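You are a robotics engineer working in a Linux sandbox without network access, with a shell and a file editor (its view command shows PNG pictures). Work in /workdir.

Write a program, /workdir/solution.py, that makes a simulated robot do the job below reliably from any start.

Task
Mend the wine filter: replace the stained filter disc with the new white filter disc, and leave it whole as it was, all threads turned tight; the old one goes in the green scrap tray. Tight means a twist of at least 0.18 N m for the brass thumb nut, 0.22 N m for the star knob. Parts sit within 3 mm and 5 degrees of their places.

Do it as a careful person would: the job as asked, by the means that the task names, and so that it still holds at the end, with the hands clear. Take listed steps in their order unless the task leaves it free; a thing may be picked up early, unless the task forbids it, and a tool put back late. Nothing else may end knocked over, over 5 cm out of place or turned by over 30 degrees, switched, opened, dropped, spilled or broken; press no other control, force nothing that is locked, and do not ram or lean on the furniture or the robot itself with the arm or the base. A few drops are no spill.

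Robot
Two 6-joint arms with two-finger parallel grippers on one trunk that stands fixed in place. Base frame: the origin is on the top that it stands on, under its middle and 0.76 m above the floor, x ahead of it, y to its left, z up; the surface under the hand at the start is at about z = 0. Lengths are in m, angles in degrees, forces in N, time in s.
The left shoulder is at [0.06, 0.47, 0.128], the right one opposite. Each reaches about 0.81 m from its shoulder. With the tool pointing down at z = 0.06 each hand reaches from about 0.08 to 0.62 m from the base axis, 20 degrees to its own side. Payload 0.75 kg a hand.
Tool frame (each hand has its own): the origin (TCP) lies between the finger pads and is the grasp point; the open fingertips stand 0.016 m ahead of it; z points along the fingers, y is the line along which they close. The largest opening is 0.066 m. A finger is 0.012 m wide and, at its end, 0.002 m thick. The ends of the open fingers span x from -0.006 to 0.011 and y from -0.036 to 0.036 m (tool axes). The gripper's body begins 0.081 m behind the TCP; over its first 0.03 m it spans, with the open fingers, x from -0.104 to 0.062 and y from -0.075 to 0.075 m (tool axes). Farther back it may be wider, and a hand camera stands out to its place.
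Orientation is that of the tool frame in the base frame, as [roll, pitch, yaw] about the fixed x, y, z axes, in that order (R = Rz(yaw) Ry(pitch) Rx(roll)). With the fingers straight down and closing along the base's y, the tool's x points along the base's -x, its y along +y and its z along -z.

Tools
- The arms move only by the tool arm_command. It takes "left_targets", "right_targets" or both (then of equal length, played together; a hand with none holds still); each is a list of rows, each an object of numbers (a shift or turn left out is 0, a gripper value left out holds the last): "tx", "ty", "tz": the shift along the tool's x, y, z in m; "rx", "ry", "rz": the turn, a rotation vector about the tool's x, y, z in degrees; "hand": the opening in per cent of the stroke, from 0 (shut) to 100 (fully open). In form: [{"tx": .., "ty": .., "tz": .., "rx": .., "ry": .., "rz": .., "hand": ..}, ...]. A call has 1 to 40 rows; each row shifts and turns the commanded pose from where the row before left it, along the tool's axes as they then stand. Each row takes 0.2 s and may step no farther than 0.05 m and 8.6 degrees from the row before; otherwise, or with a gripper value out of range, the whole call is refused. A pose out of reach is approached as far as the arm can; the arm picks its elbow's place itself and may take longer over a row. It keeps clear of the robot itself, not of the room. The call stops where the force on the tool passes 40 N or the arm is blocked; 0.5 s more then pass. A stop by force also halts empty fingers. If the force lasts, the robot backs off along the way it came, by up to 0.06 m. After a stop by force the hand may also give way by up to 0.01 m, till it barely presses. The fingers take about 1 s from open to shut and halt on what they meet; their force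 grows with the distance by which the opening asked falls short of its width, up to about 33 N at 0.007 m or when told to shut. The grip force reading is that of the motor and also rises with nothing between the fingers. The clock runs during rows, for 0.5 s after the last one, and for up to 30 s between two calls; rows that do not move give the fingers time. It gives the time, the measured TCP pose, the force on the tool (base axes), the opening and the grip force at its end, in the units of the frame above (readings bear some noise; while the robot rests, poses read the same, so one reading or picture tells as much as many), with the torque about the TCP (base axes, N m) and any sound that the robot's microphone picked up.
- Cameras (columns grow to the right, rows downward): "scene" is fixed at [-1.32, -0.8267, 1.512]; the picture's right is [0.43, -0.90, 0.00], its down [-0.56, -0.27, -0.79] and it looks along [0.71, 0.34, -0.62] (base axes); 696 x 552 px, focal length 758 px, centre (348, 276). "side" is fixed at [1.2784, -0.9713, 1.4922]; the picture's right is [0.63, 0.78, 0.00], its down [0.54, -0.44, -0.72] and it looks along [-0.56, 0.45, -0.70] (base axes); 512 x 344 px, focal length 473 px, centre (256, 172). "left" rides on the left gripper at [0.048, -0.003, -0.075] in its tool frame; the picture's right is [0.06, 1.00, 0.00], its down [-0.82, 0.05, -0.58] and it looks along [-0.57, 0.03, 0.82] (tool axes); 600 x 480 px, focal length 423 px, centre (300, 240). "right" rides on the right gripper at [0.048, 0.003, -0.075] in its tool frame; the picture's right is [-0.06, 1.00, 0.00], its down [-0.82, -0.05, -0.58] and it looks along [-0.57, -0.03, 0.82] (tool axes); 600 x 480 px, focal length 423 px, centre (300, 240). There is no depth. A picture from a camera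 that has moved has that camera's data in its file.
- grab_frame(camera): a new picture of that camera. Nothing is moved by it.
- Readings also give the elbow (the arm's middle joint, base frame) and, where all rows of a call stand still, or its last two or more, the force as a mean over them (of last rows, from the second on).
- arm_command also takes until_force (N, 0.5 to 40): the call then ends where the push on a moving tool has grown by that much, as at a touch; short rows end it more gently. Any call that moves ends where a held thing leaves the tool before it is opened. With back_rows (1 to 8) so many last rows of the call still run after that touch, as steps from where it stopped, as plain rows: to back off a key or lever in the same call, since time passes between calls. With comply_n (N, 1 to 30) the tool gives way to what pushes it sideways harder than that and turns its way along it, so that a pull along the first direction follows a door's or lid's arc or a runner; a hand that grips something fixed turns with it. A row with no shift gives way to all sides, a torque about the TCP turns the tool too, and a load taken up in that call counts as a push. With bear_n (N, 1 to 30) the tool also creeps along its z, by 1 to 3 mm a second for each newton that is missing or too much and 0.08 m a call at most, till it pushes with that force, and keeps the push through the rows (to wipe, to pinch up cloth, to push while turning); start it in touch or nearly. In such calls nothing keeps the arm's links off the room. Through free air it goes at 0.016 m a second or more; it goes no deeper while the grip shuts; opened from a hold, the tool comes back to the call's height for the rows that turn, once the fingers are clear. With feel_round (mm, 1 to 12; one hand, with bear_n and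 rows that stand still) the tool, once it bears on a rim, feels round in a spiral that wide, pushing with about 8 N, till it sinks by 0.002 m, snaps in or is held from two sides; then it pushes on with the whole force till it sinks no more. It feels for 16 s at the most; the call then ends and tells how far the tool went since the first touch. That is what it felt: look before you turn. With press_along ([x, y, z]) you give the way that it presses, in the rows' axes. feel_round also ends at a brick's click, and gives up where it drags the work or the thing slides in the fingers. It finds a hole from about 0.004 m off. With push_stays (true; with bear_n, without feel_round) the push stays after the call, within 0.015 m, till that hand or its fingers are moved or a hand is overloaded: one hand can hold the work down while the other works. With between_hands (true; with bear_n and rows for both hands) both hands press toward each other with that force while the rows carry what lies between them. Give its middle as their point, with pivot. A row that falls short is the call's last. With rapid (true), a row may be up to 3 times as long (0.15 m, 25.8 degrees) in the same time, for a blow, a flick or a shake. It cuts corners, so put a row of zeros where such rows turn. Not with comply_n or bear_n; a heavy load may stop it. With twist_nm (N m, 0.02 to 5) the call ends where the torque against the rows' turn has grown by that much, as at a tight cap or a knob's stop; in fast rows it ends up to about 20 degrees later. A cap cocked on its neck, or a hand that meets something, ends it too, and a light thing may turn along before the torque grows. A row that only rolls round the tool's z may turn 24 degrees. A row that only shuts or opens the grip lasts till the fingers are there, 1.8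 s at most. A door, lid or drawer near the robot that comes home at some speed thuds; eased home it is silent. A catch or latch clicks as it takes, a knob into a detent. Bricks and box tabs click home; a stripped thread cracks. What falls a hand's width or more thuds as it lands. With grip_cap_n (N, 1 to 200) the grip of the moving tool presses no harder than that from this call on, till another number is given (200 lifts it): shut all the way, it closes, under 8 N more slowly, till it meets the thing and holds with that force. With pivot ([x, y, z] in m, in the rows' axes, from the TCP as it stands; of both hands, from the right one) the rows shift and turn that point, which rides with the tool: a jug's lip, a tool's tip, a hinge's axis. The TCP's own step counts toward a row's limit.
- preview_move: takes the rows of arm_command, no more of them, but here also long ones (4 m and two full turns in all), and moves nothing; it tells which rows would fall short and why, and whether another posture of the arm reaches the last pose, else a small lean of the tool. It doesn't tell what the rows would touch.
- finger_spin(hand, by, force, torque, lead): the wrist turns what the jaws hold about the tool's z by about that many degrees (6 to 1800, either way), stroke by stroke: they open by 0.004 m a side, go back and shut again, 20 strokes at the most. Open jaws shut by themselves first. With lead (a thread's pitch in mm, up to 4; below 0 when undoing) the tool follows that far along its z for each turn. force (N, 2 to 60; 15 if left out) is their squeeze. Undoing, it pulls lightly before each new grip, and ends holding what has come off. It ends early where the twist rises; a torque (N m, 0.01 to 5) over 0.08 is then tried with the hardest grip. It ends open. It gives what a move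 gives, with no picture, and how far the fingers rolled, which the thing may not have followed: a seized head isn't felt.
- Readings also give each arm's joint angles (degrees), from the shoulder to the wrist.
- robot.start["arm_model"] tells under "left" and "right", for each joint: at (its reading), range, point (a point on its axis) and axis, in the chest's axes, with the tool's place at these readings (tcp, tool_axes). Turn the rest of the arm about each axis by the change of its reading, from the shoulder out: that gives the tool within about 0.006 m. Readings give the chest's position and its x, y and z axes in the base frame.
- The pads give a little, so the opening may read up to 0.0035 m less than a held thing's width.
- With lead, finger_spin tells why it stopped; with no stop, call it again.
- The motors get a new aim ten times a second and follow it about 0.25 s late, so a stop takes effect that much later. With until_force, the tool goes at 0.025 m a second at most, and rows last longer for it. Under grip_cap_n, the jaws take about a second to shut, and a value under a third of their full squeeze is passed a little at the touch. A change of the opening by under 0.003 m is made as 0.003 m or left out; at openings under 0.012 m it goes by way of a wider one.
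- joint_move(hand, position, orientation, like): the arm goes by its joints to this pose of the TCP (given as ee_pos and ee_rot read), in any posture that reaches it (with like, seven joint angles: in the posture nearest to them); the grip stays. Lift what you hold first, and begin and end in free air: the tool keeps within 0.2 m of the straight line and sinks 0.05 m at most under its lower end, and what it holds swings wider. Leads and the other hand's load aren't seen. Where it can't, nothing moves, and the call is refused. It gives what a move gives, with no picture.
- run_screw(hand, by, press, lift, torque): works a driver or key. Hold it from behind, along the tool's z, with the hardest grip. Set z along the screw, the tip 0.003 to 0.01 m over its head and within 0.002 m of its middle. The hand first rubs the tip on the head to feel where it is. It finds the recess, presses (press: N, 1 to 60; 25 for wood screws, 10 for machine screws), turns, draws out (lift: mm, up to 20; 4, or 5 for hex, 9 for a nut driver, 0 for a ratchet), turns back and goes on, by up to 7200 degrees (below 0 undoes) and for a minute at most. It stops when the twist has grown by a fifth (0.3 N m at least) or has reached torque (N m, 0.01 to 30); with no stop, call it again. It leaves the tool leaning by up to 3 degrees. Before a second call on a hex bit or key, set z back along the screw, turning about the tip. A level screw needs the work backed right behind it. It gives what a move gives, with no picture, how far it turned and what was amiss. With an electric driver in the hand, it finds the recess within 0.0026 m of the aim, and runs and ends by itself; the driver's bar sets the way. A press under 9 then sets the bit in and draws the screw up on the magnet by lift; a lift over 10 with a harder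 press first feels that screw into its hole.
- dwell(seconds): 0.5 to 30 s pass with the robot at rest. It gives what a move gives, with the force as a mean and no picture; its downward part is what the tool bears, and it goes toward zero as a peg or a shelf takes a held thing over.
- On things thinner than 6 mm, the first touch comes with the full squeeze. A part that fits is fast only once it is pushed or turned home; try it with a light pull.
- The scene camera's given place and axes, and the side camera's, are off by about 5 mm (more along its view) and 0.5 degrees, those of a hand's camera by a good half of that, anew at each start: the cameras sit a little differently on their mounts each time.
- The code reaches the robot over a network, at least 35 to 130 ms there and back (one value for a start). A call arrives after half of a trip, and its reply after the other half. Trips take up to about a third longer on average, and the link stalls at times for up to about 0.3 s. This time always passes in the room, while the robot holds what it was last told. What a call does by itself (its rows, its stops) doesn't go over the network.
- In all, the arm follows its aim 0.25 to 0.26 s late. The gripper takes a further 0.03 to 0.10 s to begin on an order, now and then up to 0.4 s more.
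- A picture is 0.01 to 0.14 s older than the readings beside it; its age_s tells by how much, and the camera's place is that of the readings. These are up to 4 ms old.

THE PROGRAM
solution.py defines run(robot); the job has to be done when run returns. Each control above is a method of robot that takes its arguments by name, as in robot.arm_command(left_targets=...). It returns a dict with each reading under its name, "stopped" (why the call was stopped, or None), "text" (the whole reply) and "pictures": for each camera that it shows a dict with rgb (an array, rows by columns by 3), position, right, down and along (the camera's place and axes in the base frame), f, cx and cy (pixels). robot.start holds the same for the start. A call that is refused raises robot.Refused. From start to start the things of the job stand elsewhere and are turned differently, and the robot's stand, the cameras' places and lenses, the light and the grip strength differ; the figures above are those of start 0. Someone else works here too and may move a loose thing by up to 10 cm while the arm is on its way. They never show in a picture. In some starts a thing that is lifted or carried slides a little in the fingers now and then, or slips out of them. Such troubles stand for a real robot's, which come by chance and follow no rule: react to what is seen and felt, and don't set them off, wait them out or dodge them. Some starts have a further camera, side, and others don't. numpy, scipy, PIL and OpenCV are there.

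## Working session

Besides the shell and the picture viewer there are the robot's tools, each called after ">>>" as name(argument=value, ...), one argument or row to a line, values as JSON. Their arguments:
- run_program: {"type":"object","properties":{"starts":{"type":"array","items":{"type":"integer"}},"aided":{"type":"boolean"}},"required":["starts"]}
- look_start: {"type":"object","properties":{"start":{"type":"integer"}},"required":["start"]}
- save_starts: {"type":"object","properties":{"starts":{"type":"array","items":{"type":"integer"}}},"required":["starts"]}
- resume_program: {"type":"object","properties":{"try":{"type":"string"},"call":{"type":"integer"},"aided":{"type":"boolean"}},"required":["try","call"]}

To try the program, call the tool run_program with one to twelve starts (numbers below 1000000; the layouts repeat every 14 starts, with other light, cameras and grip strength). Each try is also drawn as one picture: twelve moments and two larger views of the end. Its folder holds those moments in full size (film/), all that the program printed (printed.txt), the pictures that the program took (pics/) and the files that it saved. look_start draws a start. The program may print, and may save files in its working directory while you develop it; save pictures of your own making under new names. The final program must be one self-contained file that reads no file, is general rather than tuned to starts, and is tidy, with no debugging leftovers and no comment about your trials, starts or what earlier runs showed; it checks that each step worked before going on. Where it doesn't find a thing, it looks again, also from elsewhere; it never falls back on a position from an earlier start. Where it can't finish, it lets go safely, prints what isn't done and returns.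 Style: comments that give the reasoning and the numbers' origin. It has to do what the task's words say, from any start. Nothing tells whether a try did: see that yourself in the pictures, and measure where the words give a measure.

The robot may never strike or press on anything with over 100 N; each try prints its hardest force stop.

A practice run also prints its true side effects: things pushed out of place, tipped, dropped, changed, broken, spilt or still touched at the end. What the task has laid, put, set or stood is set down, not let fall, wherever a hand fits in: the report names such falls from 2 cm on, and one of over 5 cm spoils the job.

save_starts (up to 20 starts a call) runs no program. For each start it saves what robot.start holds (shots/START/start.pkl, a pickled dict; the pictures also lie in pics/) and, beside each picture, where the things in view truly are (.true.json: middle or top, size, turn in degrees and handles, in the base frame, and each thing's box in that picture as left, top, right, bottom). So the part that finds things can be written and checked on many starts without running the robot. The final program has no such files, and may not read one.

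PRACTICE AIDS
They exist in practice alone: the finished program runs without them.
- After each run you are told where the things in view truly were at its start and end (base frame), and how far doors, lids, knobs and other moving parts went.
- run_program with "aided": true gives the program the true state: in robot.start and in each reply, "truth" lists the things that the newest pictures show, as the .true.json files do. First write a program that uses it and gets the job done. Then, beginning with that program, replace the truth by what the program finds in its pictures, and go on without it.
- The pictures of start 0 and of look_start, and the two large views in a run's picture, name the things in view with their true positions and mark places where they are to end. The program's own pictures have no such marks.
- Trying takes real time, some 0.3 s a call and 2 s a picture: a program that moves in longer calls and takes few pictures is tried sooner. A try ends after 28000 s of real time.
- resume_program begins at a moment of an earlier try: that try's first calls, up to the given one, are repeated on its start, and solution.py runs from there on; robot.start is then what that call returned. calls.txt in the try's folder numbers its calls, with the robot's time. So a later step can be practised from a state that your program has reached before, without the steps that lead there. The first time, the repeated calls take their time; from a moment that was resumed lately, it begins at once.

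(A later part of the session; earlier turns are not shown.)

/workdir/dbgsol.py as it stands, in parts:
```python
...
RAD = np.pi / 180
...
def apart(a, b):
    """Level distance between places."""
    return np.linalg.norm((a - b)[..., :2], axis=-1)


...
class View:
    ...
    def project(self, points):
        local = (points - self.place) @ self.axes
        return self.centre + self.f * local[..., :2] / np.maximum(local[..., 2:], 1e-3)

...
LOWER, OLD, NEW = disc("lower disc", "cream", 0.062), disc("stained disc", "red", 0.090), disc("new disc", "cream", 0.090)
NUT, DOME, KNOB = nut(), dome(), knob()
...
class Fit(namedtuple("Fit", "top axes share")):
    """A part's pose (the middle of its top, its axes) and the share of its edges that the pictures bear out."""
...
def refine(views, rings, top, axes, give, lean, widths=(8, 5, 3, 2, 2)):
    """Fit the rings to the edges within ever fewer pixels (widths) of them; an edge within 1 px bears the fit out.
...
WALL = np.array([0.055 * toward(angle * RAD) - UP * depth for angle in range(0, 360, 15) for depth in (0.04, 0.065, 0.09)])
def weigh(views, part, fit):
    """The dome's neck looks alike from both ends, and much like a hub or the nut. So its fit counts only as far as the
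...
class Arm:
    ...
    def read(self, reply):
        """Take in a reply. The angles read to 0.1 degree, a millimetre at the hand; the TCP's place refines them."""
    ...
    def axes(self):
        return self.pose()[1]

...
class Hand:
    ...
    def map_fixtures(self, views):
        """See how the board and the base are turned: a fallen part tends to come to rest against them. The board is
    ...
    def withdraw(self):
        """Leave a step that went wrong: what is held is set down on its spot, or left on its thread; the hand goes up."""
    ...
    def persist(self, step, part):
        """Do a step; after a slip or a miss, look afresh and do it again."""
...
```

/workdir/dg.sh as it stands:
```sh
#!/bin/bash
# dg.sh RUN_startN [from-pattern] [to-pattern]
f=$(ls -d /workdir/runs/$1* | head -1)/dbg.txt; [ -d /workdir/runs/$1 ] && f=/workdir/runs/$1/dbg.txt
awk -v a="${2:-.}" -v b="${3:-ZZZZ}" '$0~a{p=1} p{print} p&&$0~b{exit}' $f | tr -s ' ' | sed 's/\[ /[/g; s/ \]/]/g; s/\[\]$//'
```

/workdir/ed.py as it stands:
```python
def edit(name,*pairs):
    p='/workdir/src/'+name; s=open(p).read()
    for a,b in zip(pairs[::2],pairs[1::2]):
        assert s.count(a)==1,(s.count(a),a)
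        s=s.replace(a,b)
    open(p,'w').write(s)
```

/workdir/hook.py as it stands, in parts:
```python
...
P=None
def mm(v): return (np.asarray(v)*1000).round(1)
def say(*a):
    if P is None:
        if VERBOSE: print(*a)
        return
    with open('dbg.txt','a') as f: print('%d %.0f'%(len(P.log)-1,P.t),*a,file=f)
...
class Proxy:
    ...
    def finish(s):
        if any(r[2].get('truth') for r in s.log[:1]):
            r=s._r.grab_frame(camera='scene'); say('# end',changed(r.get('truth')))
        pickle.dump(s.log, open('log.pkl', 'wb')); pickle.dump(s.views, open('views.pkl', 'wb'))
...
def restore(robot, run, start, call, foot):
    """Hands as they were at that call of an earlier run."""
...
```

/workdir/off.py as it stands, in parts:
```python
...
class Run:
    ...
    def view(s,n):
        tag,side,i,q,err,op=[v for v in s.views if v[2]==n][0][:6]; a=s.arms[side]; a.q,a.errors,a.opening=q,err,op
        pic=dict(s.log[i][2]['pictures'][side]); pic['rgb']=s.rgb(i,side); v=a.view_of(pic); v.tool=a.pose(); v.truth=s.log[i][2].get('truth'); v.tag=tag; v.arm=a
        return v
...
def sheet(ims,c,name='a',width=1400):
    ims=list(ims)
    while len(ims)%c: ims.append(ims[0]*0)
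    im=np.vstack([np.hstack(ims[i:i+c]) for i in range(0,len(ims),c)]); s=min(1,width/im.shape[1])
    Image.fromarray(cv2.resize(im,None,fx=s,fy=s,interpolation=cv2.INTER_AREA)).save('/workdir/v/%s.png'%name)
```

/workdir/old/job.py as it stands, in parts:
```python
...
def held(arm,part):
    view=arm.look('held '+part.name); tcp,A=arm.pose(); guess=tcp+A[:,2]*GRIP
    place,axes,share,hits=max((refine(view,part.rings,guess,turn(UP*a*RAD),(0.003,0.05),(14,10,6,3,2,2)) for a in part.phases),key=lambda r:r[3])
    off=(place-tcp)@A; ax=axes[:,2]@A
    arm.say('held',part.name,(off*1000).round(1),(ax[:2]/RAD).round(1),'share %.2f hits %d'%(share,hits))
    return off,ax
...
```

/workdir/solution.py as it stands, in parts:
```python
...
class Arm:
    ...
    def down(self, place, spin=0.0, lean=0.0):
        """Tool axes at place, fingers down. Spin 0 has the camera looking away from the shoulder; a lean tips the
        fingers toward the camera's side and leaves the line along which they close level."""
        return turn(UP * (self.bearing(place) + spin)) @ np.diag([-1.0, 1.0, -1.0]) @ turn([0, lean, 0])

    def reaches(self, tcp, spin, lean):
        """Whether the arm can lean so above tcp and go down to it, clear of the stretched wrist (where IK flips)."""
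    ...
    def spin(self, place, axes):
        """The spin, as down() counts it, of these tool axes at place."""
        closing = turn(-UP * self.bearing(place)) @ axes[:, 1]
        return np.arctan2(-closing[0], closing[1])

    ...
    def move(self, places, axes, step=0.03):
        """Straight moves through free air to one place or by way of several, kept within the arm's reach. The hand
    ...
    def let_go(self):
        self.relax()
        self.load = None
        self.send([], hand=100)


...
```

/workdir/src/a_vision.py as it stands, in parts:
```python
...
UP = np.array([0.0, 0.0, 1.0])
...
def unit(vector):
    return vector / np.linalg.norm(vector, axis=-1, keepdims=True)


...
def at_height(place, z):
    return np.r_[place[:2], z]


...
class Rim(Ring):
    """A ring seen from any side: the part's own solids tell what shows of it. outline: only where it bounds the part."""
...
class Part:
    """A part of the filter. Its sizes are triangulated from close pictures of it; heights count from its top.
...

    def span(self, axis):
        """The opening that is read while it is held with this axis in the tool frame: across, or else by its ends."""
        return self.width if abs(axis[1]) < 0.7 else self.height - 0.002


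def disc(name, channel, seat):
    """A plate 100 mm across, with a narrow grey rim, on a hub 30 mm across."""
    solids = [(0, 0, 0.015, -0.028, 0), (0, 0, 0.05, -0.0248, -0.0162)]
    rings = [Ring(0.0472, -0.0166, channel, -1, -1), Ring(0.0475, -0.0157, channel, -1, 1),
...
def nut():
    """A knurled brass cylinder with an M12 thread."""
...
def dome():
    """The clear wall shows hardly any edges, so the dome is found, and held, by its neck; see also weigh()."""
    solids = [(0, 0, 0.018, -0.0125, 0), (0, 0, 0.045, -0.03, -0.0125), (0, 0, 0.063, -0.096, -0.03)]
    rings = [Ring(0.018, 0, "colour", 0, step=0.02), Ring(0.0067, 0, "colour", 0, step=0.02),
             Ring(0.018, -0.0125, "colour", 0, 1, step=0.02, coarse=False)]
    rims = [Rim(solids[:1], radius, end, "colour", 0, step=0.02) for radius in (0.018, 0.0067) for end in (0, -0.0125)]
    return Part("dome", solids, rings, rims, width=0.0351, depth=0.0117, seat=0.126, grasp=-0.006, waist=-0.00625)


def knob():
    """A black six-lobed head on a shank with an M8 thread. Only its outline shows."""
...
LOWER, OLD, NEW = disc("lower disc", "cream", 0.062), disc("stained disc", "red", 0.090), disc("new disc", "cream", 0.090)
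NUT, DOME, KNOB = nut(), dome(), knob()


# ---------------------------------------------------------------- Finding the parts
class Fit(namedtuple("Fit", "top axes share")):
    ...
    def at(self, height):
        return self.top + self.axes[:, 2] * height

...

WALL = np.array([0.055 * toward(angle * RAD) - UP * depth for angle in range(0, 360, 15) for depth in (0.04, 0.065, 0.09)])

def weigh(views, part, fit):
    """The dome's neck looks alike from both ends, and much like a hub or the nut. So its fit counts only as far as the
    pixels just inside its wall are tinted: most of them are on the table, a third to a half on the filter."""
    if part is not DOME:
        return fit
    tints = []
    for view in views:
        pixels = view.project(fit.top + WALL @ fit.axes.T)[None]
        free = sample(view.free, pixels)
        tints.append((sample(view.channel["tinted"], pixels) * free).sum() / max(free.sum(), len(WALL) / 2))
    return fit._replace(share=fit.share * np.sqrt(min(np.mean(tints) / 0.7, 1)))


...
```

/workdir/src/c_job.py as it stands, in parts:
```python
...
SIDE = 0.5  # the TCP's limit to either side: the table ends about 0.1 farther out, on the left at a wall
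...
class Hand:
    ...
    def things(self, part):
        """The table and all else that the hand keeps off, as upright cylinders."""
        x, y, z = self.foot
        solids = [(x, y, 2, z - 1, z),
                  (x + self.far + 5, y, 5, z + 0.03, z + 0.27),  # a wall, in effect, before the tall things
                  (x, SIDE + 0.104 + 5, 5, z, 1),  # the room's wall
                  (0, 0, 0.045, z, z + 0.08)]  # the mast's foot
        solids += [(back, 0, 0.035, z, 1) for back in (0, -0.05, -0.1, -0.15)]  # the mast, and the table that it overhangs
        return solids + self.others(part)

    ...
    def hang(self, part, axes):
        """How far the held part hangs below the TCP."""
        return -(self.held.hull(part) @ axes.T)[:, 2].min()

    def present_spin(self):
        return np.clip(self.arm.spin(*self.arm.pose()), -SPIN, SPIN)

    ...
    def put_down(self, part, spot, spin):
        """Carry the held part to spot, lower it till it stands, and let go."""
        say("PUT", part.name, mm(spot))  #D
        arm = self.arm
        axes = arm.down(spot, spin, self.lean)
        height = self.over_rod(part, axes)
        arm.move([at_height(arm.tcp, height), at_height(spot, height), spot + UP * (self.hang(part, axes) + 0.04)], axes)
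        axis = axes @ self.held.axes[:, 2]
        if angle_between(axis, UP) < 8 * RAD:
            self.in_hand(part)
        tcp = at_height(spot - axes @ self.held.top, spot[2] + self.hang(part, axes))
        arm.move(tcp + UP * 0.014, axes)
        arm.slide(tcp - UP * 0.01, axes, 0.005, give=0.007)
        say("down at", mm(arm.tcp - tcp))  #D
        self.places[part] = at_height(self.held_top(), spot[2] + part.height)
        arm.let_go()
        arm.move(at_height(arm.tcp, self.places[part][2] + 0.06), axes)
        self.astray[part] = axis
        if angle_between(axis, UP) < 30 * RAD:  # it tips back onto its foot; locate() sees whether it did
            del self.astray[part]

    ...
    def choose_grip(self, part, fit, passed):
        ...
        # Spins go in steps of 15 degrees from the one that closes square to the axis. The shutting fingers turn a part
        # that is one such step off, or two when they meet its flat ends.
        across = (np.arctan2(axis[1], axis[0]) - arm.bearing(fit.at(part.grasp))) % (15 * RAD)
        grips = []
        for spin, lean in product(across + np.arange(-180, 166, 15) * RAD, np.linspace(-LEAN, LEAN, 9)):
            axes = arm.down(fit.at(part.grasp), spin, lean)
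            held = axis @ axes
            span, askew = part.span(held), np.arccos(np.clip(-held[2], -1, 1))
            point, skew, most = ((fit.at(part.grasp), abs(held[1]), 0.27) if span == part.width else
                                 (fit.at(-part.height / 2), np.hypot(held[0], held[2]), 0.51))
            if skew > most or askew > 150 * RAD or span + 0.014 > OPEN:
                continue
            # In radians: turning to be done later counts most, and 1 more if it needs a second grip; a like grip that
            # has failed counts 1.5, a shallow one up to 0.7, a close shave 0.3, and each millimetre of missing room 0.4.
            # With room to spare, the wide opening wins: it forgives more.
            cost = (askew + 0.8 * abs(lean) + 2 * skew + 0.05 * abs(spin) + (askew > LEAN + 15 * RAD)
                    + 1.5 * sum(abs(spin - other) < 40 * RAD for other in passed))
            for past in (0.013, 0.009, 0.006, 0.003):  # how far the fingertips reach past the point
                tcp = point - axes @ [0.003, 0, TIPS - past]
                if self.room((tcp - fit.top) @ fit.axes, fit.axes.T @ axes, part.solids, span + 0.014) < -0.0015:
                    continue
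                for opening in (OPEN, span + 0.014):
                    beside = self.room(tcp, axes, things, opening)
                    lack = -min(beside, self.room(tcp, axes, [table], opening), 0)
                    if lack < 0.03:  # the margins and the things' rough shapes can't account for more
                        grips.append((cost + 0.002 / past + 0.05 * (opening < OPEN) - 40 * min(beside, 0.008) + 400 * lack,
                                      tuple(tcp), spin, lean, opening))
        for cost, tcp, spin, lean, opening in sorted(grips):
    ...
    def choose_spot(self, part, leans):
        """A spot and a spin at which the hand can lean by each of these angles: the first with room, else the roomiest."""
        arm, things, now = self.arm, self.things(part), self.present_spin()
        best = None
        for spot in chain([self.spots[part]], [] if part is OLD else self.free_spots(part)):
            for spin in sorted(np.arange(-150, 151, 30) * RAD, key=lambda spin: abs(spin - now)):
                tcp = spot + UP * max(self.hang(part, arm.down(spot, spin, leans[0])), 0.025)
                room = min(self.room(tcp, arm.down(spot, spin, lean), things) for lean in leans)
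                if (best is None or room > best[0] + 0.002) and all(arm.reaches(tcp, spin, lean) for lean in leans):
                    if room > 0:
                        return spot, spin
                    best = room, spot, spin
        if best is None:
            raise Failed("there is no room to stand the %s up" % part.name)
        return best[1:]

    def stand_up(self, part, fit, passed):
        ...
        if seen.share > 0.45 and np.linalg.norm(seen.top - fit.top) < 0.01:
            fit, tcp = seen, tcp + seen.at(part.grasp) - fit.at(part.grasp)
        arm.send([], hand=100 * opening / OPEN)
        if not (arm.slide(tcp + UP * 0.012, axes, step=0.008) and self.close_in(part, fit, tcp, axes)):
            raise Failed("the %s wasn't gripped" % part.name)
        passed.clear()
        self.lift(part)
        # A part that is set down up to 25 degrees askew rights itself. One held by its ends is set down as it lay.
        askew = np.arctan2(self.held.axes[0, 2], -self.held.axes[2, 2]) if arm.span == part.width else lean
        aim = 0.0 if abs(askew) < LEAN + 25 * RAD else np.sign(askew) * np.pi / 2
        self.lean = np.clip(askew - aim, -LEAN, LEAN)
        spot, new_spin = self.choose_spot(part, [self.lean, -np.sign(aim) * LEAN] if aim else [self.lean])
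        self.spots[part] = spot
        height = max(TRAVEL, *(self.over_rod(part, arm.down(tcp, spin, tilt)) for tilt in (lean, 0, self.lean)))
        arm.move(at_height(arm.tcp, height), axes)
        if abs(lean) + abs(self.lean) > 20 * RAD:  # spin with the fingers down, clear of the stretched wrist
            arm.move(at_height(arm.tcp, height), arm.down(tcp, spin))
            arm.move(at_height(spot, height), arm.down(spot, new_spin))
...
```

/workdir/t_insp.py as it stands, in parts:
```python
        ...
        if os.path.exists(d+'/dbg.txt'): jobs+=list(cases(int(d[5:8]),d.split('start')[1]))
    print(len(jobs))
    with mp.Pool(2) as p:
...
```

```bash
cd /workdir && cat ed.py build.py && cp -r src old/src_054_before && sed -i 's/    print(len(jobs))/    jobs=[j for j in jobs if os.environ.get("ONLY","") in j[2]]; print(len(jobs))/' t_insp.py && cp dbgsol.py old/dbgsol_051.py && (time ONLY=dome python3 t_insp.py 43 53 > insp_dome_old.txt) 2>&1 | grep real; cut -c1-170 insp_dome_old.txt | sed 's/| old.*| new/| new/'
```

```text
def edit(name,*pairs):
    p='/workdir/src/'+name; s=open(p).read()
    for a,b in zip(pairs[::2],pairs[1::2]):
        assert s.count(a)==1,(s.count(a),a)
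        s=s.replace(a,b)
    open(p,'w').write(s)
import sys,glob
final='final' in sys.argv
text=''.join(open(f).read() for f in sorted(glob.glob('/workdir/src/*.py')))
open('/workdir/dbgsol.py','w').write(text)
if final: text=''.join(l for l in text.splitlines(True) if not l.rstrip().endswith('#D'))
else: text="import sys; sys.path.insert(0,'/workdir')\n"+text
compile(text,'solution.py','exec'); open('/workdir/solution.py','w').write(text); print(len(text.splitlines()),'lines')
real	0m54.727s
28
57 dome [194] v3 | new ([93, 178, 47], 1, 0.92) | true ([88, 185, 48], 0)
57 dome [875] v3 | new ([159, 134, 55], 8, 0.88) | true ([154, 139, 55], 7)
58 dome [246] v3 | new ([166, 89, 66], 20, 0.91) | true ([163, 87, 66], 20)
58 dome [255] v3 | new None | true ([163, 87, 66], 20)
58 dome [267] v3 | new ([166, 89, 66], 20, 0.91) | true ([163, 87, 66], 20)
58 dome [276] v3 | new None | true ([163, 87, 66], 20)
58 dome [288] v3 | new ([166, 89, 66], 20, 0.9) | true ([163, 87, 66], 20)
59 dome [259] v3 | new ([222, 32, 100], 27, 0.84) | true ([228, 35, 100], 28)
59 dome [862] v3 | new ([100, 153, 49], 0, 0.91) | true ([106, 156, 48], 0)
61 dome [220] v3 | new ([23, 111, 51], 0, 0.96) | true ([21, 111, 48], 0)
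61 dome [653] v3 | new ([129, 103, 50], 1, 0.94) | true ([127, 103, 48], 0)
61 dome [686] v3 | new ([138, 118, 50], 0, 0.95) | true ([136, 117, 48], 0)
61 dome [752] v3 | new ([48, 174, 50], 0, 0.95) | true ([46, 173, 48], 0)
64 dome [281] v3 | new ([91, 79, 50], 0, 0.96) | true ([93, 84, 48], 0)
64 dome [782] v3 | new ([102, 50, 50], 0, 0.95) | true ([105, 55, 48], 0)
65 dome [198] v3 | new ([187, 43, 100], 26, 0.91) | true ([186, 42, 100], 26)
66 dome [641] v3 | new ([68, 121, 48], 0, 0.93) | true ([66, 120, 48], 0)
67 dome [186] v3 | new ([109, 98, 49], 0, 0.93) | true ([112, 100, 48], 0)
132 dome [214] v3 | new ([258, 316, 55], 178, 0.73) | true ([263, 317, 49], 178)
133 dome [229] v3 | new ([90, 173, 48], 0, 0.87) | true ([94, 177, 48], 0)
135 dome [646] v3 | new ([357, 182, 48], 0, 0.85) | true ([355, 180, 48], 0)
137 dome [934] v3 | new None | true ([40, 189, 48], 180)
137 dome [950] v3 | new ([38, 187, 53], 179, 0.69) | true ([40, 189, 48], 180)
139 dome [269] v3 | new ([222, 32, 99], 28, 0.87) | true ([220, 31, 100], 28)
140 dome [209] v3 | new None | true ([387, 136, 48], 0)
140 dome [221] v3 | new ([383, 136, 49], 0, 0.91) | true ([387, 136, 48], 0)
141 dome [994] v3 | new None | true ([65, 203, 48], 180)
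141 dome [1008] v3 | new None | true ([65, 203, 48], 180)
```

```bash
cd /workdir && python3 - <<'E'
from ed import edit
edit('a_vision.py',
'''    rims = [Rim(solids[:1], radius, end, "colour", 0, step=0.02) for radius in (0.018, 0.0067) for end in (0, -0.0125)]
    return Part("dome", solids, rings, rims, width=0.0351, depth=0.0117, seat=0.126, grasp=-0.006, waist=-0.00625)
''',
'''    # The neck goes on through the roof, which fades whichever end lies behind it.
    neck = [(0, 0, 0.018, -0.018, 0), (0, 0, 0.045, -0.016, -0.0125)]
    rims = [Rim(neck, radius, end, "colour", 0, step=0.02)
            for radius, end in chain(product((0.018, 0.0067), (0, -0.018)), [(0.018, -0.0125)])]
    return Part("dome", solids, rings, rims, width=0.0351, depth=0.0117, seat=0.126, grasp=-0.006, waist=-0.008)
''')
E
python3 build.py && cp old/final_051.py solution.py && (time ONLY=dome python3 t_insp.py 43 53 > insp_dome_new.txt) 2>&1 | grep real; cut -c1-170 insp_dome_new.txt | sed 's/| old.*| new/| new/'
```

```text
1603 lines
real	0m58.393s
28
57 dome [194] v3 | new ([93, 178, 47], 1, 0.91) | true ([88, 185, 48], 0)
57 dome [875] v3 | new ([159, 134, 55], 8, 0.89) | true ([154, 139, 55], 7)
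58 dome [246] v3 | new ([166, 89, 66], 20, 0.91) | true ([163, 87, 66], 20)
58 dome [255] v3 | new None | true ([163, 87, 66], 20)
58 dome [267] v3 | new ([166, 89, 66], 20, 0.91) | true ([163, 87, 66], 20)
58 dome [276] v3 | new None | true ([163, 87, 66], 20)
58 dome [288] v3 | new ([166, 89, 66], 20, 0.9) | true ([163, 87, 66], 20)
59 dome [259] v3 | new ([222, 32, 100], 27, 0.85) | true ([228, 35, 100], 28)
59 dome [862] v3 | new ([100, 153, 49], 0, 0.91) | true ([106, 156, 48], 0)
61 dome [220] v3 | new ([24, 111, 51], 0, 0.97) | true ([21, 111, 48], 0)
61 dome [653] v3 | new ([129, 103, 50], 1, 0.95) | true ([127, 103, 48], 0)
61 dome [686] v3 | new ([138, 118, 50], 0, 0.95) | true ([136, 117, 48], 0)
61 dome [752] v3 | new ([48, 174, 50], 0, 0.94) | true ([46, 173, 48], 0)
64 dome [281] v3 | new ([91, 79, 50], 0, 0.95) | true ([93, 84, 48], 0)
64 dome [782] v3 | new ([102, 50, 50], 0, 0.95) | true ([105, 55, 48], 0)
65 dome [198] v3 | new ([187, 43, 100], 26, 0.91) | true ([186, 42, 100], 26)
66 dome [641] v3 | new ([68, 121, 48], 0, 0.92) | true ([66, 120, 48], 0)
67 dome [186] v3 | new ([110, 98, 49], 0, 0.92) | true ([112, 100, 48], 0)
132 dome [214] v3 | new ([258, 316, 50], 178, 0.78) | true ([263, 317, 49], 178)
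133 dome [229] v3 | new ([90, 173, 48], 0, 0.87) | true ([94, 177, 48], 0)
135 dome [646] v3 | new ([357, 182, 48], 0, 0.86) | true ([355, 180, 48], 0)
137 dome [934] v3 | new ([38, 186, 48], 179, 0.73) | true ([40, 189, 48], 180)
137 dome [950] v3 | new ([37, 186, 47], 180, 0.73) | true ([40, 189, 48], 180)
139 dome [269] v3 | new ([222, 32, 99], 28, 0.87) | true ([220, 31, 100], 28)
140 dome [209] v3 | new None | true ([387, 136, 48], 0)
140 dome [221] v3 | new ([383, 136, 49], 0, 0.9) | true ([387, 136, 48], 0)
141 dome [994] v3 | new None | true ([65, 203, 48], 180)
141 dome [1008] v3 | new None | true ([65, 203, 48], 180)
```

```bash
cd /workdir && cat > t_inv.py <<'E'
from off import *
import dbgsol as S
ims=[]
for run,start,lo,hi,top in ((53,132,212,221,(257.7,316.1,1.7)),(53,137,932,940,(37.1,186.6,-0.6)),(53,141,992,999,(66,200,-0.6)),(53,141,1006,1013,(66,200,-0.6))):
    R=Run(run,start)
    ns=[v[2] for v in R.views if lo<=v[2]<=hi]
    vs=[R.view(n) for n in ns]
    f=Fit(np.array(top)/1000,np.diag([1.,-1,-1]),0)
    f=refine(vs,DOME.rims,f.top,f.axes,0.003,0.05,(14,10,6,4,3))
    sh=[round(float(refine([v],DOME.rims,f.top,f.axes,0.001,0.02,(3,2)).share),2) for v in vs]
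    print(start,ns,mm(f.top),round(f.tilt/RAD),sh,[round(float(weigh([v],DOME,f._replace(share=1)).share),2) for v in vs])
    for v in vs:
        im=v.raw.copy()
        t=v.channel['tinted']>0; im[t]=im[t]*0.6+np.array([0,100,0])
        for p in v.project(f.top+WALL@f.axes.T): cv2.circle(im,tuple(np.round(p).astype(int)),2,(255,0,0),-1)
        ims.append(im)
sheet(ims[3:],3,width=1500)
E
python3 t_inv.py
```

```text
132 [214, 217, 220] [257.2 316.    1.7] 179 [0.73, 0.79, 0.66] [1.0, 0.76, 1.0]
137 [934, 937, 939] [ 38.  187.   -0.2] 179 [0.67, 0.81, 0.71] [1.0, 1.0, 1.0]
141 [994, 997, 999] [ 68.8 196.5  -3.6] 179 [0.69, 0.81, 0.55] [0.88, 0.91, 0.92]
141 [1008, 1011, 1013] [ 69.  196.1  -3.3] 180 [0.69, 0.78, 0.47] [0.86, 0.92, 0.89]
```

View /workdir/v/a.png

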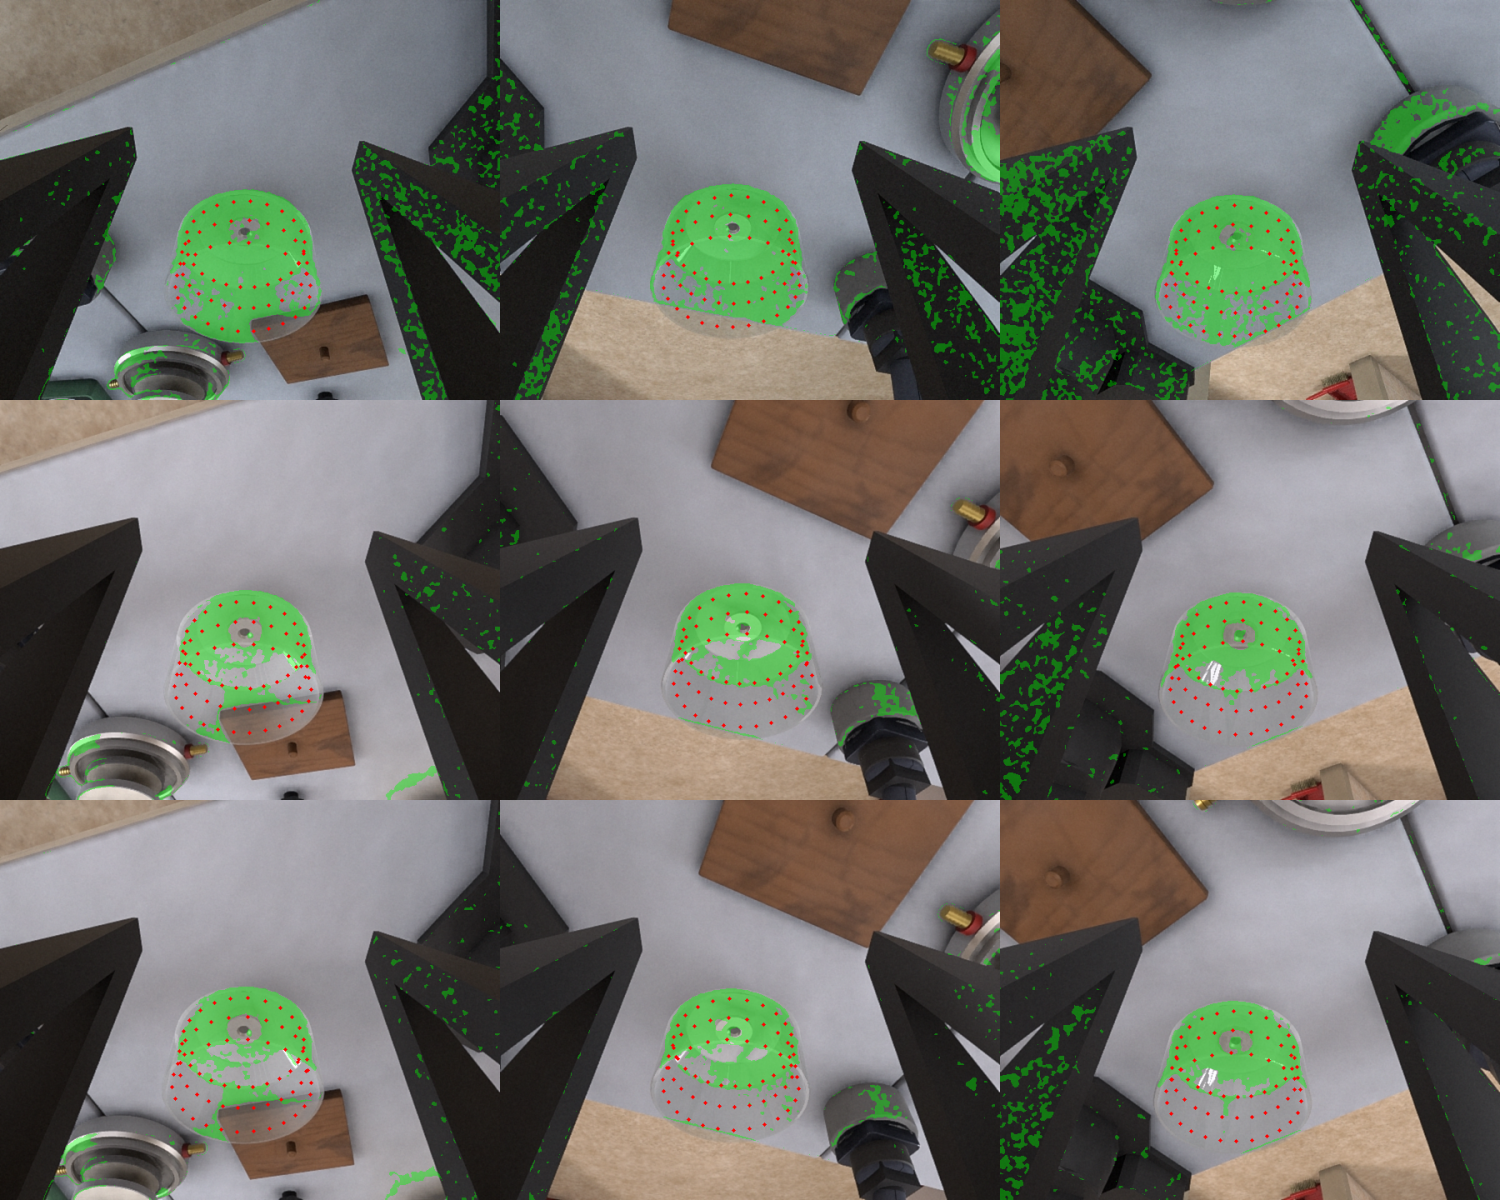

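```bash
cd /workdir && python3 - <<'E'
from ed import edit
edit('a_vision.py',
'''    neck = [(0, 0, 0.018, -0.018, 0), (0, 0, 0.045, -0.016, -0.0125)]
    rims = [Rim(neck, radius, end, "colour", 0, step=0.02)
            for radius, end in chain(product((0.018, 0.0067), (0, -0.018)), [(0.018, -0.0125)])]
''',
'''    rims = [Rim(solids[:2], *ring, "colour", 0, step=0.02) for ring in ((0.018, 0), (0.0067, 0), (0.018, -0.0125))]
    rims += [Rim([(0, 0, 0.045, -0.018, 0)], radius, -0.018, "colour", 0, step=0.02) for radius in (0.018, 0.0067)]
''')
E
python3 build.py && cp old/final_051.py solution.py && python3 t_inv.py && (time ONLY=dome python3 t_insp.py 42 43 53 > insp_dome_new.txt) 2>&1 | grep real; cut -c1-170 insp_dome_new.txt | sed 's/| old.*| new/| new/'
```

```text
1602 lines
132 [214, 217, 220] [257.3 315.9   1.7] 179 [0.92, 0.99, 0.8] [1.0, 0.74, 1.0]
137 [934, 937, 939] [ 38.  186.8  -0.2] 180 [0.72, 0.94, 0.79] [1.0, 1.0, 1.0]
141 [994, 997, 999] [ 68.9 196.4  -3.6] 179 [0.82, 0.94, 0.65] [0.89, 0.9, 0.89]
141 [1008, 1011, 1013] [ 69.  196.   -3.3] 180 [0.75, 0.92, 0.57] [0.87, 0.92, 0.89]
real	2m54.974s
107
42 dome [182] v3 | new None | true ([142, 44, 78], 0)
42 dome [191] v3 | new None | true ([142, 44, 78], 0)
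42 dome [202] v3 | new None | true ([142, 44, 78], 0)
42 dome [225] v3 | new None | true ([142, 44, 78], 0)
42 dome [234] v3 | new None | true ([142, 44, 78], 0)
42 dome [245] v3 | new None | true ([142, 44, 78], 0)
42 dome [254] v3 | new None | true ([142, 44, 78], 0)
42 dome [267] v3 | new None | true ([142, 44, 78], 0)
42 dome [275] v3 | new None | true ([142, 44, 78], 0)
42 dome [287] v3 | new None | true ([142, 44, 78], 0)
42 dome [296] v3 | new None | true ([142, 44, 78], 0)
42 dome [308] v3 | new None | true ([142, 44, 78], 0)
42 dome [317] v3 | new ([138, 44, 77], 1, 0.9) | true ([142, 44, 78], 0)
42 dome [331] v3 | new None | true ([142, 44, 78], 0)
42 dome [340] v3 | new None | true ([142, 44, 78], 0)
42 dome [354] v3 | new None | true ([142, 44, 78], 0)
42 dome [363] v3 | new None | true ([142, 44, 78], 0)
42 dome [375] v3 | new None | true ([142, 44, 78], 0)
42 dome [384] v3 | new None | true ([142, 44, 78], 0)
42 dome [396] v3 | new None | true ([142, 44, 78], 0)
42 dome [405] v3 | new None | true ([142, 44, 78], 0)
42 dome [417] v3 | new None | true ([142, 44, 78], 0)
42 dome [426] v3 | new None | true ([142, 44, 78], 0)
43 dome [197] v3 | new None | true ([233, 5, 96], 19)
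43 dome [206] v3 | new None | true ([233, 5, 96], 19)
43 dome [217] v3 | new None | true ([233, 5, 96], 19)
43 dome [226] v0 | new None | true ([233, 5, 96], 19)
43 dome [242] v3 | new None | true ([233, 5, 96], 19)
43 dome [251] v3 | new None | true ([233, 5, 96], 19)
43 dome [263] v3 | new None | true ([233, 5, 96], 19)
43 dome [272] v3 | new None | true ([233, 5, 96], 19)
43 dome [285] v3 | new None | true ([233, 5, 96], 19)
43 dome [297] v3 | new ([240, 0, 96], 20, 0.9) | true ([233, 5, 96], 19)
43 dome [941] v3 | new ([122, 167, 47], 0, 0.95) | true ([117, 173, 48], 0)
45 dome [205] v3 | new ([129, 113, 49], 0, 0.88) | true ([135, 117, 48], 0)
45 dome [754] v3 | new None | true ([100, 126, 48], 0)
45 dome [763] v3 | new ([95, 123, 49], 0, 0.86) | true ([100, 126, 48], 0)
46 dome [189] v3 | new None | true ([-111, 335, 48], 0)
46 dome [198] v3 | new None | true ([-111, 335, 48], 0)
46 dome [209] v3 | new None | true ([-111, 335, 48], 0)
46 dome [218] v3 | new None | true ([-111, 335, 48], 0)
46 dome [234] v3 | new None | true ([-111, 335, 48], 0)
46 dome [242] v3 | new ([-116, 334, 49], 0, 0.74) | true ([-111, 335, 48], 0)
46 dome [851] v3 | new None | true ([86, 256, 48], 0)
46 dome [859] v3 | new ([82, 254, 49], 0, 0.93) | true ([86, 256, 48], 0)
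47 dome [843] v3 | new ([94, 174, 50], 0, 0.91) | true ([92, 174, 48], 0)
48 dome [171] v3 | new None | true ([156, 48, 97], 21)
48 dome [180] v3 | new None | true ([156, 48, 97], 21)
48 dome [191] v3 | new None | true ([156, 48, 97], 21)
48 dome [203] v3 | new ([150, 48, 98], 22, 0.95) | true ([156, 48, 97], 21)
48 dome [909] v3 | new None | true ([513, 109, 63], 90)
48 dome [918] v3 | new None | true ([513, 109, 63], 90)
48 dome [928] v3 | new None | true ([513, 109, 63], 90)
48 dome [937] v3 | new None | true ([513, 109, 63], 90)
48 dome [949] v3 | new None | true ([513, 109, 63], 90)
48 dome [958] v3 | new None | true ([513, 109, 63], 90)
48 dome [970] v3 | new None | true ([513, 109, 63], 90)
48 dome [979] v3 | new None | true ([513, 109, 63], 90)
48 dome [991] v3 | new None | true ([513, 109, 63], 90)
48 dome [1000] v3 | new None | true ([513, 109, 63], 90)
48 dome [1012] v3 | new None | true ([513, 109, 63], 90)
48 dome [1021] v3 | new None | true ([513, 109, 63], 90)
48 dome [1033] v3 | new None | true ([513, 109, 63], 90)
48 dome [1041] v3 | new None | true ([513, 109, 63], 90)
48 dome [1053] v3 | new None | true ([513, 109, 63], 90)
48 dome [1062] v3 | new ([508, 106, 65], 91, 0.72) | true ([513, 109, 63], 90)
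49 dome [222] v3 | new None | true ([27, 130, 48], 0)
49 dome [231] v3 | new None | true ([27, 130, 48], 0)
49 dome [243] v3 | new ([24, 127, 47], 0, 0.93) | true ([27, 130, 48], 0)
50 dome [190] v3 | new None | true ([68, 60, 63], 89)
50 dome [199] v3 | new None | true ([68, 60, 63], 89)
50 dome [210] v3 | new None | true ([69, 60, 63], 89)
50 dome [219] v3 | new None | true ([69, 60, 63], 89)
50 dome [230] v3 | new None | true ([69, 60, 63], 89)
50 dome [239] v3 | new None | true ([69, 60, 63], 89)
53 dome [809] v3 | new None | true ([51, 99, 51], 162)
53 dome [818] v3 | new ([50, 95, 51], 164, 0.86) | true ([51, 99, 51], 162)
53 dome [829] v3 | new None | true ([51, 99, 51], 162)
53 dome [846] v3 | new ([49, 95, 51], 164, 0.87) | true ([51, 99, 51], 162)
57 dome [194] v3 | new ([93, 178, 47], 1, 0.91) | true ([88, 185, 48], 0)
57 dome [875] v3 | new ([159, 134, 55], 7, 0.89) | true ([154, 139, 55], 7)
58 dome [246] v3 | new ([166, 89, 66], 20, 0.91) | true ([163, 87, 66], 20)
58 dome [255] v3 | new None | true ([163, 87, 66], 20)
58 dome [267] v3 | new ([166, 89, 66], 20, 0.91) | true ([163, 87, 66], 20)
58 dome [276] v3 | new None | true ([163, 87, 66], 20)
58 dome [288] v3 | new ([166, 89, 66], 20, 0.9) | true ([163, 87, 66], 20)
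59 dome [259] v3 | new ([222, 32, 100], 27, 0.85) | true ([228, 35, 100], 28)
59 dome [862] v3 | new ([100, 153, 49], 0, 0.91) | true ([106, 156, 48], 0)
61 dome [220] v3 | new ([24, 111, 51], 0, 0.96) | true ([21, 111, 48], 0)
61 dome [653] v3 | new ([129, 103, 50], 1, 0.94) | true ([127, 103, 48], 0)
61 dome [686] v3 | new ([138, 118, 50], 0, 0.95) | true ([136, 117, 48], 0)
61 dome [752] v3 | new ([48, 174, 50], 0, 0.95) | true ([46, 173, 48], 0)
64 dome [281] v3 | new ([91, 79, 50], 0, 0.95) | true ([93, 84, 48], 0)
64 dome [782] v3 | new ([102, 50, 50], 0, 0.95) | true ([105, 55, 48], 0)
65 dome [198] v3 | new ([187, 43, 100], 26, 0.91) | true ([186, 42, 100], 26)
66 dome [641] v3 | new ([68, 121, 48], 0, 0.92) | true ([66, 120, 48], 0)
67 dome [186] v3 | new ([109, 98, 49], 0, 0.93) | true ([112, 100, 48], 0)
132 dome [214] v3 | new ([258, 316, 50], 179, 0.91) | true ([263, 317, 49], 178)
133 dome [229] v3 | new ([90, 173, 48], 0, 0.87) | true ([94, 177, 48], 0)
135 dome [646] v3 | new ([357, 182, 48], 0, 0.86) | true ([355, 180, 48], 0)
137 dome [934] v3 | new ([38, 186, 48], 179, 0.83) | true ([40, 189, 48], 180)
137 dome [950] v3 | new ([37, 186, 47], 180, 0.88) | true ([40, 189, 48], 180)
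139 dome [269] v3 | new ([222, 32, 99], 28, 0.87) | true ([220, 31, 100], 28)
140 dome [209] v3 | new None | true ([387, 136, 48], 0)
140 dome [221] v3 | new ([383, 136, 49], 0, 0.91) | true ([387, 136, 48], 0)
141 dome [994] v3 | new ([70, 196, 44], 179, 0.72) | true ([65, 203, 48], 180)
141 dome [1008] v3 | new ([69, 196, 45], 180, 0.71) | true ([65, 203, 48], 180)
```

```bash
cd /workdir && python3 - <<'E'
from ed import edit
edit('a_vision.py',
'''    def span(self, axis):
        """The opening that is read while it is held with this axis in the tool frame: across, or else by its ends."""
        return self.width if abs(axis[1]) < 0.7 else self.height - 0.002

''',
'''    def span(self, axis):
        """The opening that is read while it is held with this axis in the tool frame: across, or else by its ends.
        From the side of its mouth, the dome can only be held by its wall."""
        if self is DOME and axis[2] > 0.4:
            return WALL
        return self.width if abs(axis[1]) < 0.7 else self.height - 0.002

''',
'''NUT, DOME, KNOB = nut(), dome(), knob()
''',
'''NUT, DOME, KNOB = nut(), dome(), knob()
WALL = 0.003  # the thickness of the dome's wall
''',
'''WALL = np.array([0.055 * toward''','''LINING = np.array([0.055 * toward''',
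'''fit.top + WALL @ fit.axes.T''','''fit.top + LINING @ fit.axes.T''',
'''len(WALL) / 2''','''len(LINING) / 2''')
edit('c_job.py',
'''            point, skew, most = ((fit.at(part.grasp), abs(held[1]), 0.27) if span == part.width else
                                 (fit.at(-part.height / 2), np.hypot(held[0], held[2]), 0.51))
''',
'''            point, skew, most, solids = fit.at(part.grasp), abs(held[1]), 0.27, part.solids
            if span == WALL:  # 6 mm inside the mouth: any deeper, and the wall would curve away from the leaning fingers
                point = fit.at(0.006 - part.height) + (part.radius - WALL / 2) * unit(axes[:, 1] - held[1] * axis)
                solids = solids[:-1]
            elif span != part.width:
                point, skew, most = fit.at(-part.height / 2), np.hypot(held[0], held[2]), 0.51
''',
'''fit.axes.T @ axes, part.solids, span + 0.014)''','''fit.axes.T @ axes, solids, span + 0.014)''',
'''        askew = np.arctan2(self.held.axes[0, 2], -self.held.axes[2, 2]) if arm.span == part.width else lean
''',
'''        askew = np.arctan2(self.held.axes[0, 2], -self.held.axes[2, 2]) if arm.span in (part.width, WALL) else lean
''',
'''    def present_spin(self):
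''',
'''    def resting(self, part, spot, axes):
        """The TCP's place at which the held part rests on the table with its middle over spot."""
        return at_height(spot - axes @ self.held.at(-part.height / 2), spot[2] + self.hang(part, axes))

    def present_spin(self):
''',
'''        arm.move([at_height(arm.tcp, height), at_height(spot, height), spot + UP * (self.hang(part, axes) + 0.04)], axes)
''',
'''        tcp = self.resting(part, spot, axes)
        arm.move([at_height(arm.tcp, height), at_height(tcp, height), tcp + UP * 0.04], axes)
''',
'''        tcp = at_height(spot - axes @ self.held.top, spot[2] + self.hang(part, axes))
''',
'''        tcp = self.resting(part, spot, axes)
''',
'''        arm.let_go()
        arm.move(at_height(arm.tcp, self.places[part][2] + 0.06), axes)
''',
'''        arm.let_go()
        if arm.span == WALL:  # going straight up, the finger in the dome's mouth would hook it
            arm.move(arm.tcp - 0.04 * axes[:, 2], axes)
        arm.move(at_height(arm.tcp, self.places[part][2] + 0.06), axes)
''',
'''        """A spot and a spin at which the hand can lean by each of these angles: the first with room, else the roomiest."""
''',
'''        """A spot and a spin at which the hand can set the held part down at the first lean, and take it again at the
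        second, if there is one: the first such with room, else the roomiest."""
''',
'''                tcp = spot + UP * max(self.hang(part, arm.down(spot, spin, leans[0])), 0.025)
                room = min(self.room(tcp, arm.down(spot, spin, lean), things) for lean in leans)
                if (best is None or room > best[0] + 0.002) and all(arm.reaches(tcp, spin, lean) for lean in leans):
''',
'''                ways = [arm.down(spot, spin, lean) for lean in leans]
                tcp = self.resting(part, spot, ways[0])
                # The table itself doesn't count against the fingertips: 25 mm up they keep their margin.
                places = [at_height(place, max(place[2], spot[2] + 0.025))
                          for place in (tcp, tcp + ways[0] @ self.held.at(part.grasp))]
                room = min(self.room(place, axes, things) for place, axes in zip(places, ways))
                if (best is None or room > best[0] + 0.002) and all(
                        arm.reaches(place, arm.spin(place, axes), lean) for place, axes, lean in zip(places, ways, leans)):
''',
'''                  (x, SIDE + 0.104 + 5, 5, z, 1),  # the room's wall
''',
'''                  (x + 0.31, y + 0.46, 0.125, z, z + 0.08),  # the corner beside them, where a bowl stands
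                  (x, SIDE + 0.104 + 5, 5, z, 1),  # the room's wall
''')
E
python3 build.py && cp old/final_051.py solution.py
for s in 132 137 141; do ./dg.sh 053_start$s | grep -E "heading|CHAOS dome|PUT (dome|star|thumb)|SEATED|AGAIN the dome" | tail -12 | cut -c1-110;  ./dg.sh 053_start$s | grep -E "^[0-9]+ [0-9]+ cal" | head -7 | tail -1| cut -c1-60; grep -E "heading" runs/053_start$s/dbg.txt; echo; done; sed -n '193,200p' runs/053_start132/calls.txt | cut -c1-120
```

```text
1624 lines
31 42 heading 4 44.5 401
31 42 heading 2 -89.8 20
132 185 PUT star knob [14.1 192.9 1.7]
163 220 PUT star knob [14.1 192.9 1.7]
193 253 PUT dome [324.6 76.2 1.7]
194 257 CHAOS dome put_down 14 17 [326.1 78.2 171.]
194 257 AGAIN the dome was dropped
26 36 cal [165.2 258.3 43.7] 0.3 [1.1 -0.3 0.3 -2.7 -0.2 1.]
31 42   heading 4 44.5 401
31 42   heading 2 -89.8 20

254 376 CHAOS dome put_down 1 18 [243.3 -8.3 227.9]
254 376 AGAIN the dome was dropped
282 412 PUT dome [90.5 173.9 0.8]
399 583 PUT thumb nut [411. 281.7 0.8]
515 748 PUT thumb nut [411. 281.7 0.8]
617 884 SEATED lower disc [0.4 0.5 -0.3]
657 928 SEATED new disc [0.6 0.2 -0.1]
711 1002 PUT thumb nut [411. 281.7 0.8]
731 1030 SEATED new disc [0.5 0.3 -0.4]
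885 1261 SEATED thumb nut [0.3 0.3 -1.]
909 1289 CHAOS dome thread_on 11 17 [227.3 17.5 250.7]
909 1289 AGAIN the dome was dropped
30 43 cal [268.3 206.2 42.8] 0.3 [-0.1 -0.2 0.2 0.4 0.7 -3.2
35 51   heading 4 45.0 502
35 51   heading 2 -89.9 21

272 368 AGAIN the dome was dropped
300 402 PUT dome [99. 170.3 -0.6]
422 568 PUT thumb nut [419.4 278.1 -0.6]
465 623 PUT thumb nut [419.4 278.1 -0.6]
586 775 SEATED lower disc [0.9 -0.3 -1.5]
694 914 SEATED lower disc [0.7 0.1 -1.2]
731 954 SEATED new disc [0.9 -0.7 -1.4]
780 1019 PUT thumb nut [419.4 278.1 -0.6]
799 1045 SEATED new disc [0.7 -0.7 -1.4]
948 1255 SEATED thumb nut [-0. 0.1 -3.2]
967 1277 CHAOS dome thread_on 11 17 [233.6 8.5 247.6]
967 1277 AGAIN the dome was dropped
30 40 cal [275.1 203.5 41.4] 0.9 [-2.4 -0.3 0.2 6.6 0.4 5.4]
35 47   heading 4 -44.5 476
35 47   heading 2 -89.4 25

193 253.3 s arm_command
194 257.1 s arm_command
195 258.0 s arm_command
196 258.8 s arm_command
197 259.7 s arm_command
198 260.8 s arm_command
199 262.8 s arm_command
200 262.8 s grab_frame
```

```bash
cd /workdir && for s in 132 137 141; do grep -E "find star knob" runs/053_start$s/dbg.txt | sed -n 2p | cut -c1-70; grep -E "PUT star" runs/053_start$s/dbg.txt | tail -1;  grep -E "find thumb nut" runs/053_start$s/dbg.txt | tail -1 | cut -c1-70; done
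cat > ex_dome.py <<'E'
import sys; sys.path.insert(0,'/workdir')
from dbgsol import *
import dbgsol as S, hook, re
vec=lambda s:np.array(s.split(),float)/1000
def state(robot,run,start,call):
    lines=[l for l in open('/workdir/runs/%03d_start%d/dbg.txt'%(run,start)).read().split('\n') if l and int(l.split()[0])<=call]
    foot=board=None; heads=[]; places={}; spots={}; stack=[LOWER,OLD,NUT,DOME,KNOB]; P={p.name:p for p in (NUT,KNOB,DOME,NEW,OLD)}
    for l in lines:
        if (m:=re.match(r'\d+ \d+ cal \[(.*?)\]',l)) and foot is None: board=vec(m.group(1))-[0,0,.042]
        if (m:=re.match(r'\d+ \d+\s+find (star knob|thumb nut) \[(.*?)\]',l)) and float(l.split('share')[1].split()[0])>.6 and vec(m.group(2))[2]>.095 and vec(m.group(2))[2]<.17 and (foot is None or apart(foot,vec(m.group(2)))<.02): foot=np.r_[vec(m.group(2))[:2],board[2]]
        if m:=re.match(r'\d+ \d+\s+heading \d (\S+)',l): heads.append(float(m.group(1))*RAD)
        if m:=re.match(r'\d+ \d+ PUT (.*?) \[(.*?)\]',l):
            p=P[m.group(1)]; stack=[o for o in stack if o is not p]
            if p is not OLD: places[p]=vec(m.group(2))+UP*p.height; spots[p]=vec(m.group(2))
        if m:=re.match(r'\d+ \d+ SEATED (thumb nut|new disc|dome) ',l):
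            p=P[m.group(1)]; stack=[o for o in stack if o is not p]+[p]; spots.pop(p,None); places.pop(p,None)
    w,r=hook.restore(robot,run,start,0,foot)
    w.board,w.stack,w.places,w.spots=board,stack,places,spots
    if NEW not in stack: w.places[NEW]=board+UP*.042
    S.find_heading=lambda v,m,r,y,arms: heads[arms==2]; w.map_fixtures([])
    say('STATE',mm(foot),[p.name for p in stack],{p.name:mm(t).tolist() for p,t in spots.items()})
    return w
CASES={(255,300):(53,132,198,(260,316)),(1270,1286):(53,141,971,(66,200)),(1287,1400):(53,137,913,(38,187))}
def run(robot):
    robot=Proxy(robot)
    try:
        t=robot.start['t']; run,start,call,guess=[v for k,v in CASES.items() if k[0]<=t<=k[1]][0]
        w=state(robot,run,start,call)
        w.astray[DOME]=UP; w.places[DOME]=np.r_[np.array(guess)/1000,0.1]
        w.withdraw(); w.persist(w.take_off,DOME)
        print('done')
    except Failed as e: print('failed',e); say('FAILED',e)
    finally: robot.finish()
E
cp ex_dome.py solution.py
```

```text
31 42   find star knob [139.4  43.5 154.3] d [0.8 0.4 0.5] share 0.97 
163 220 PUT star knob [ 14.1 192.9   1.7]
35 51   find star knob [243.5  -8.4 154. ] d [-0.3  0.8  0.8] share 0.
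218 332 PUT star knob [423.8 171.9   0.8]
885 1261   find thumb nut [244.3  -6.4 104.8] d [ 0.3  0.3 -1. ] share
35 47   find star knob [251.9 -12.1 151.8] d [0.5 0.3 0.2] share 0.85 
239 328 PUT star knob [432.3 168.3  -0.6]
948 1255   find thumb nut [252.4 -11.9 101.3] d [-0.   0.1 -3.2] share
```

>>> resume_program(
  try="053_start132",
  call=198,
  aided=true,
)

```text
start 132: the program ran to its end; ended at 454 s after 125 calls; force stops 0; side effects: filter dome is still touched; picture: runs/054_start132/film.png
truly, at the start (base frame, m): white filter disc middle [0.145, 0.043, 0.048], turned -90.0 degrees; white filter disc middle [0.17, 0.258, 0.028], turned -90.0 degrees; filter dome middle [0.145, 0.043, 0.078], turned -90.0 degrees; star knob middle [0.145, 0.043, 0.14], turned -90.0 degrees; stained filter disc middle [0.145, 0.043, 0.076], turned -90.0 degrees; green scrap tray top [0.224, -0.19, 0.004], turned -76.0 degrees; wine filter leaflet middle [0.454, -0.378, 0.133], turned -88.0 degrees; disc board middle [0.17, 0.258, 0.015], turned -90.0 degrees; glass middle [0.492, 0.22, 0.045], turned -159.0 degrees; water carafe middle [0.51, 0.328, 0.105], turned 180.0 degrees; wine filter base middle [0.145, 0.043, 0.067], turned -90.0 degrees; orange middle [0.42, 0.513, 0.038], turned -177.0 degrees; scrap tray middle [0.224, -0.19, 0.014], turned -76.0 degrees; fruit bowl middle [0.455, 0.503, 0.036], turned -180.0 degrees; apple middle [0.492, 0.504, 0.037], turned -179.0 degrees
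truly, at the end (base frame, m): white filter disc middle [0.145, 0.043, 0.048], turned -90.0 degrees; white filter disc middle [0.17, 0.258, 0.028], turned -90.0 degrees; filter dome middle [0.327, 0.094, 0.108], turned -178.0 degrees; brass thumb nut middle [0.145, 0.043, 0.097], turned -90.0 degrees; star knob middle [0.018, 0.19, 0.014], turned 26.0 degrees; stained filter disc middle [0.145, 0.043, 0.076], turned -90.0 degrees; green scrap tray top [0.224, -0.19, 0.004], turned -76.0 degrees; wine filter base middle [0.145, 0.043, 0.067], turned -90.0 degrees; glass middle [0.492, 0.22, 0.045], turned -159.0 degrees; scrap tray middle [0.224, -0.19, 0.014], turned -76.0 degrees; disc board middle [0.169, 0.258, 0.015], turned -90.0 degrees; wine filter leaflet middle [0.454, -0.378, 0.133], turned -88.0 degrees; water carafe middle [0.51, 0.328, 0.105], turned 180.0 degrees
Trying again: a pose is out of the left arm's reach
Trying again: a pose is out of the left arm's reach
Trying again: a pose is out of the left arm's reach
Trying again: a pose is out of the left arm's reach
Trying again: a pose is out of the left arm's reach
Trying again: a pose is out of the left arm's reach
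failed the dome couldn't be brought to its place
```

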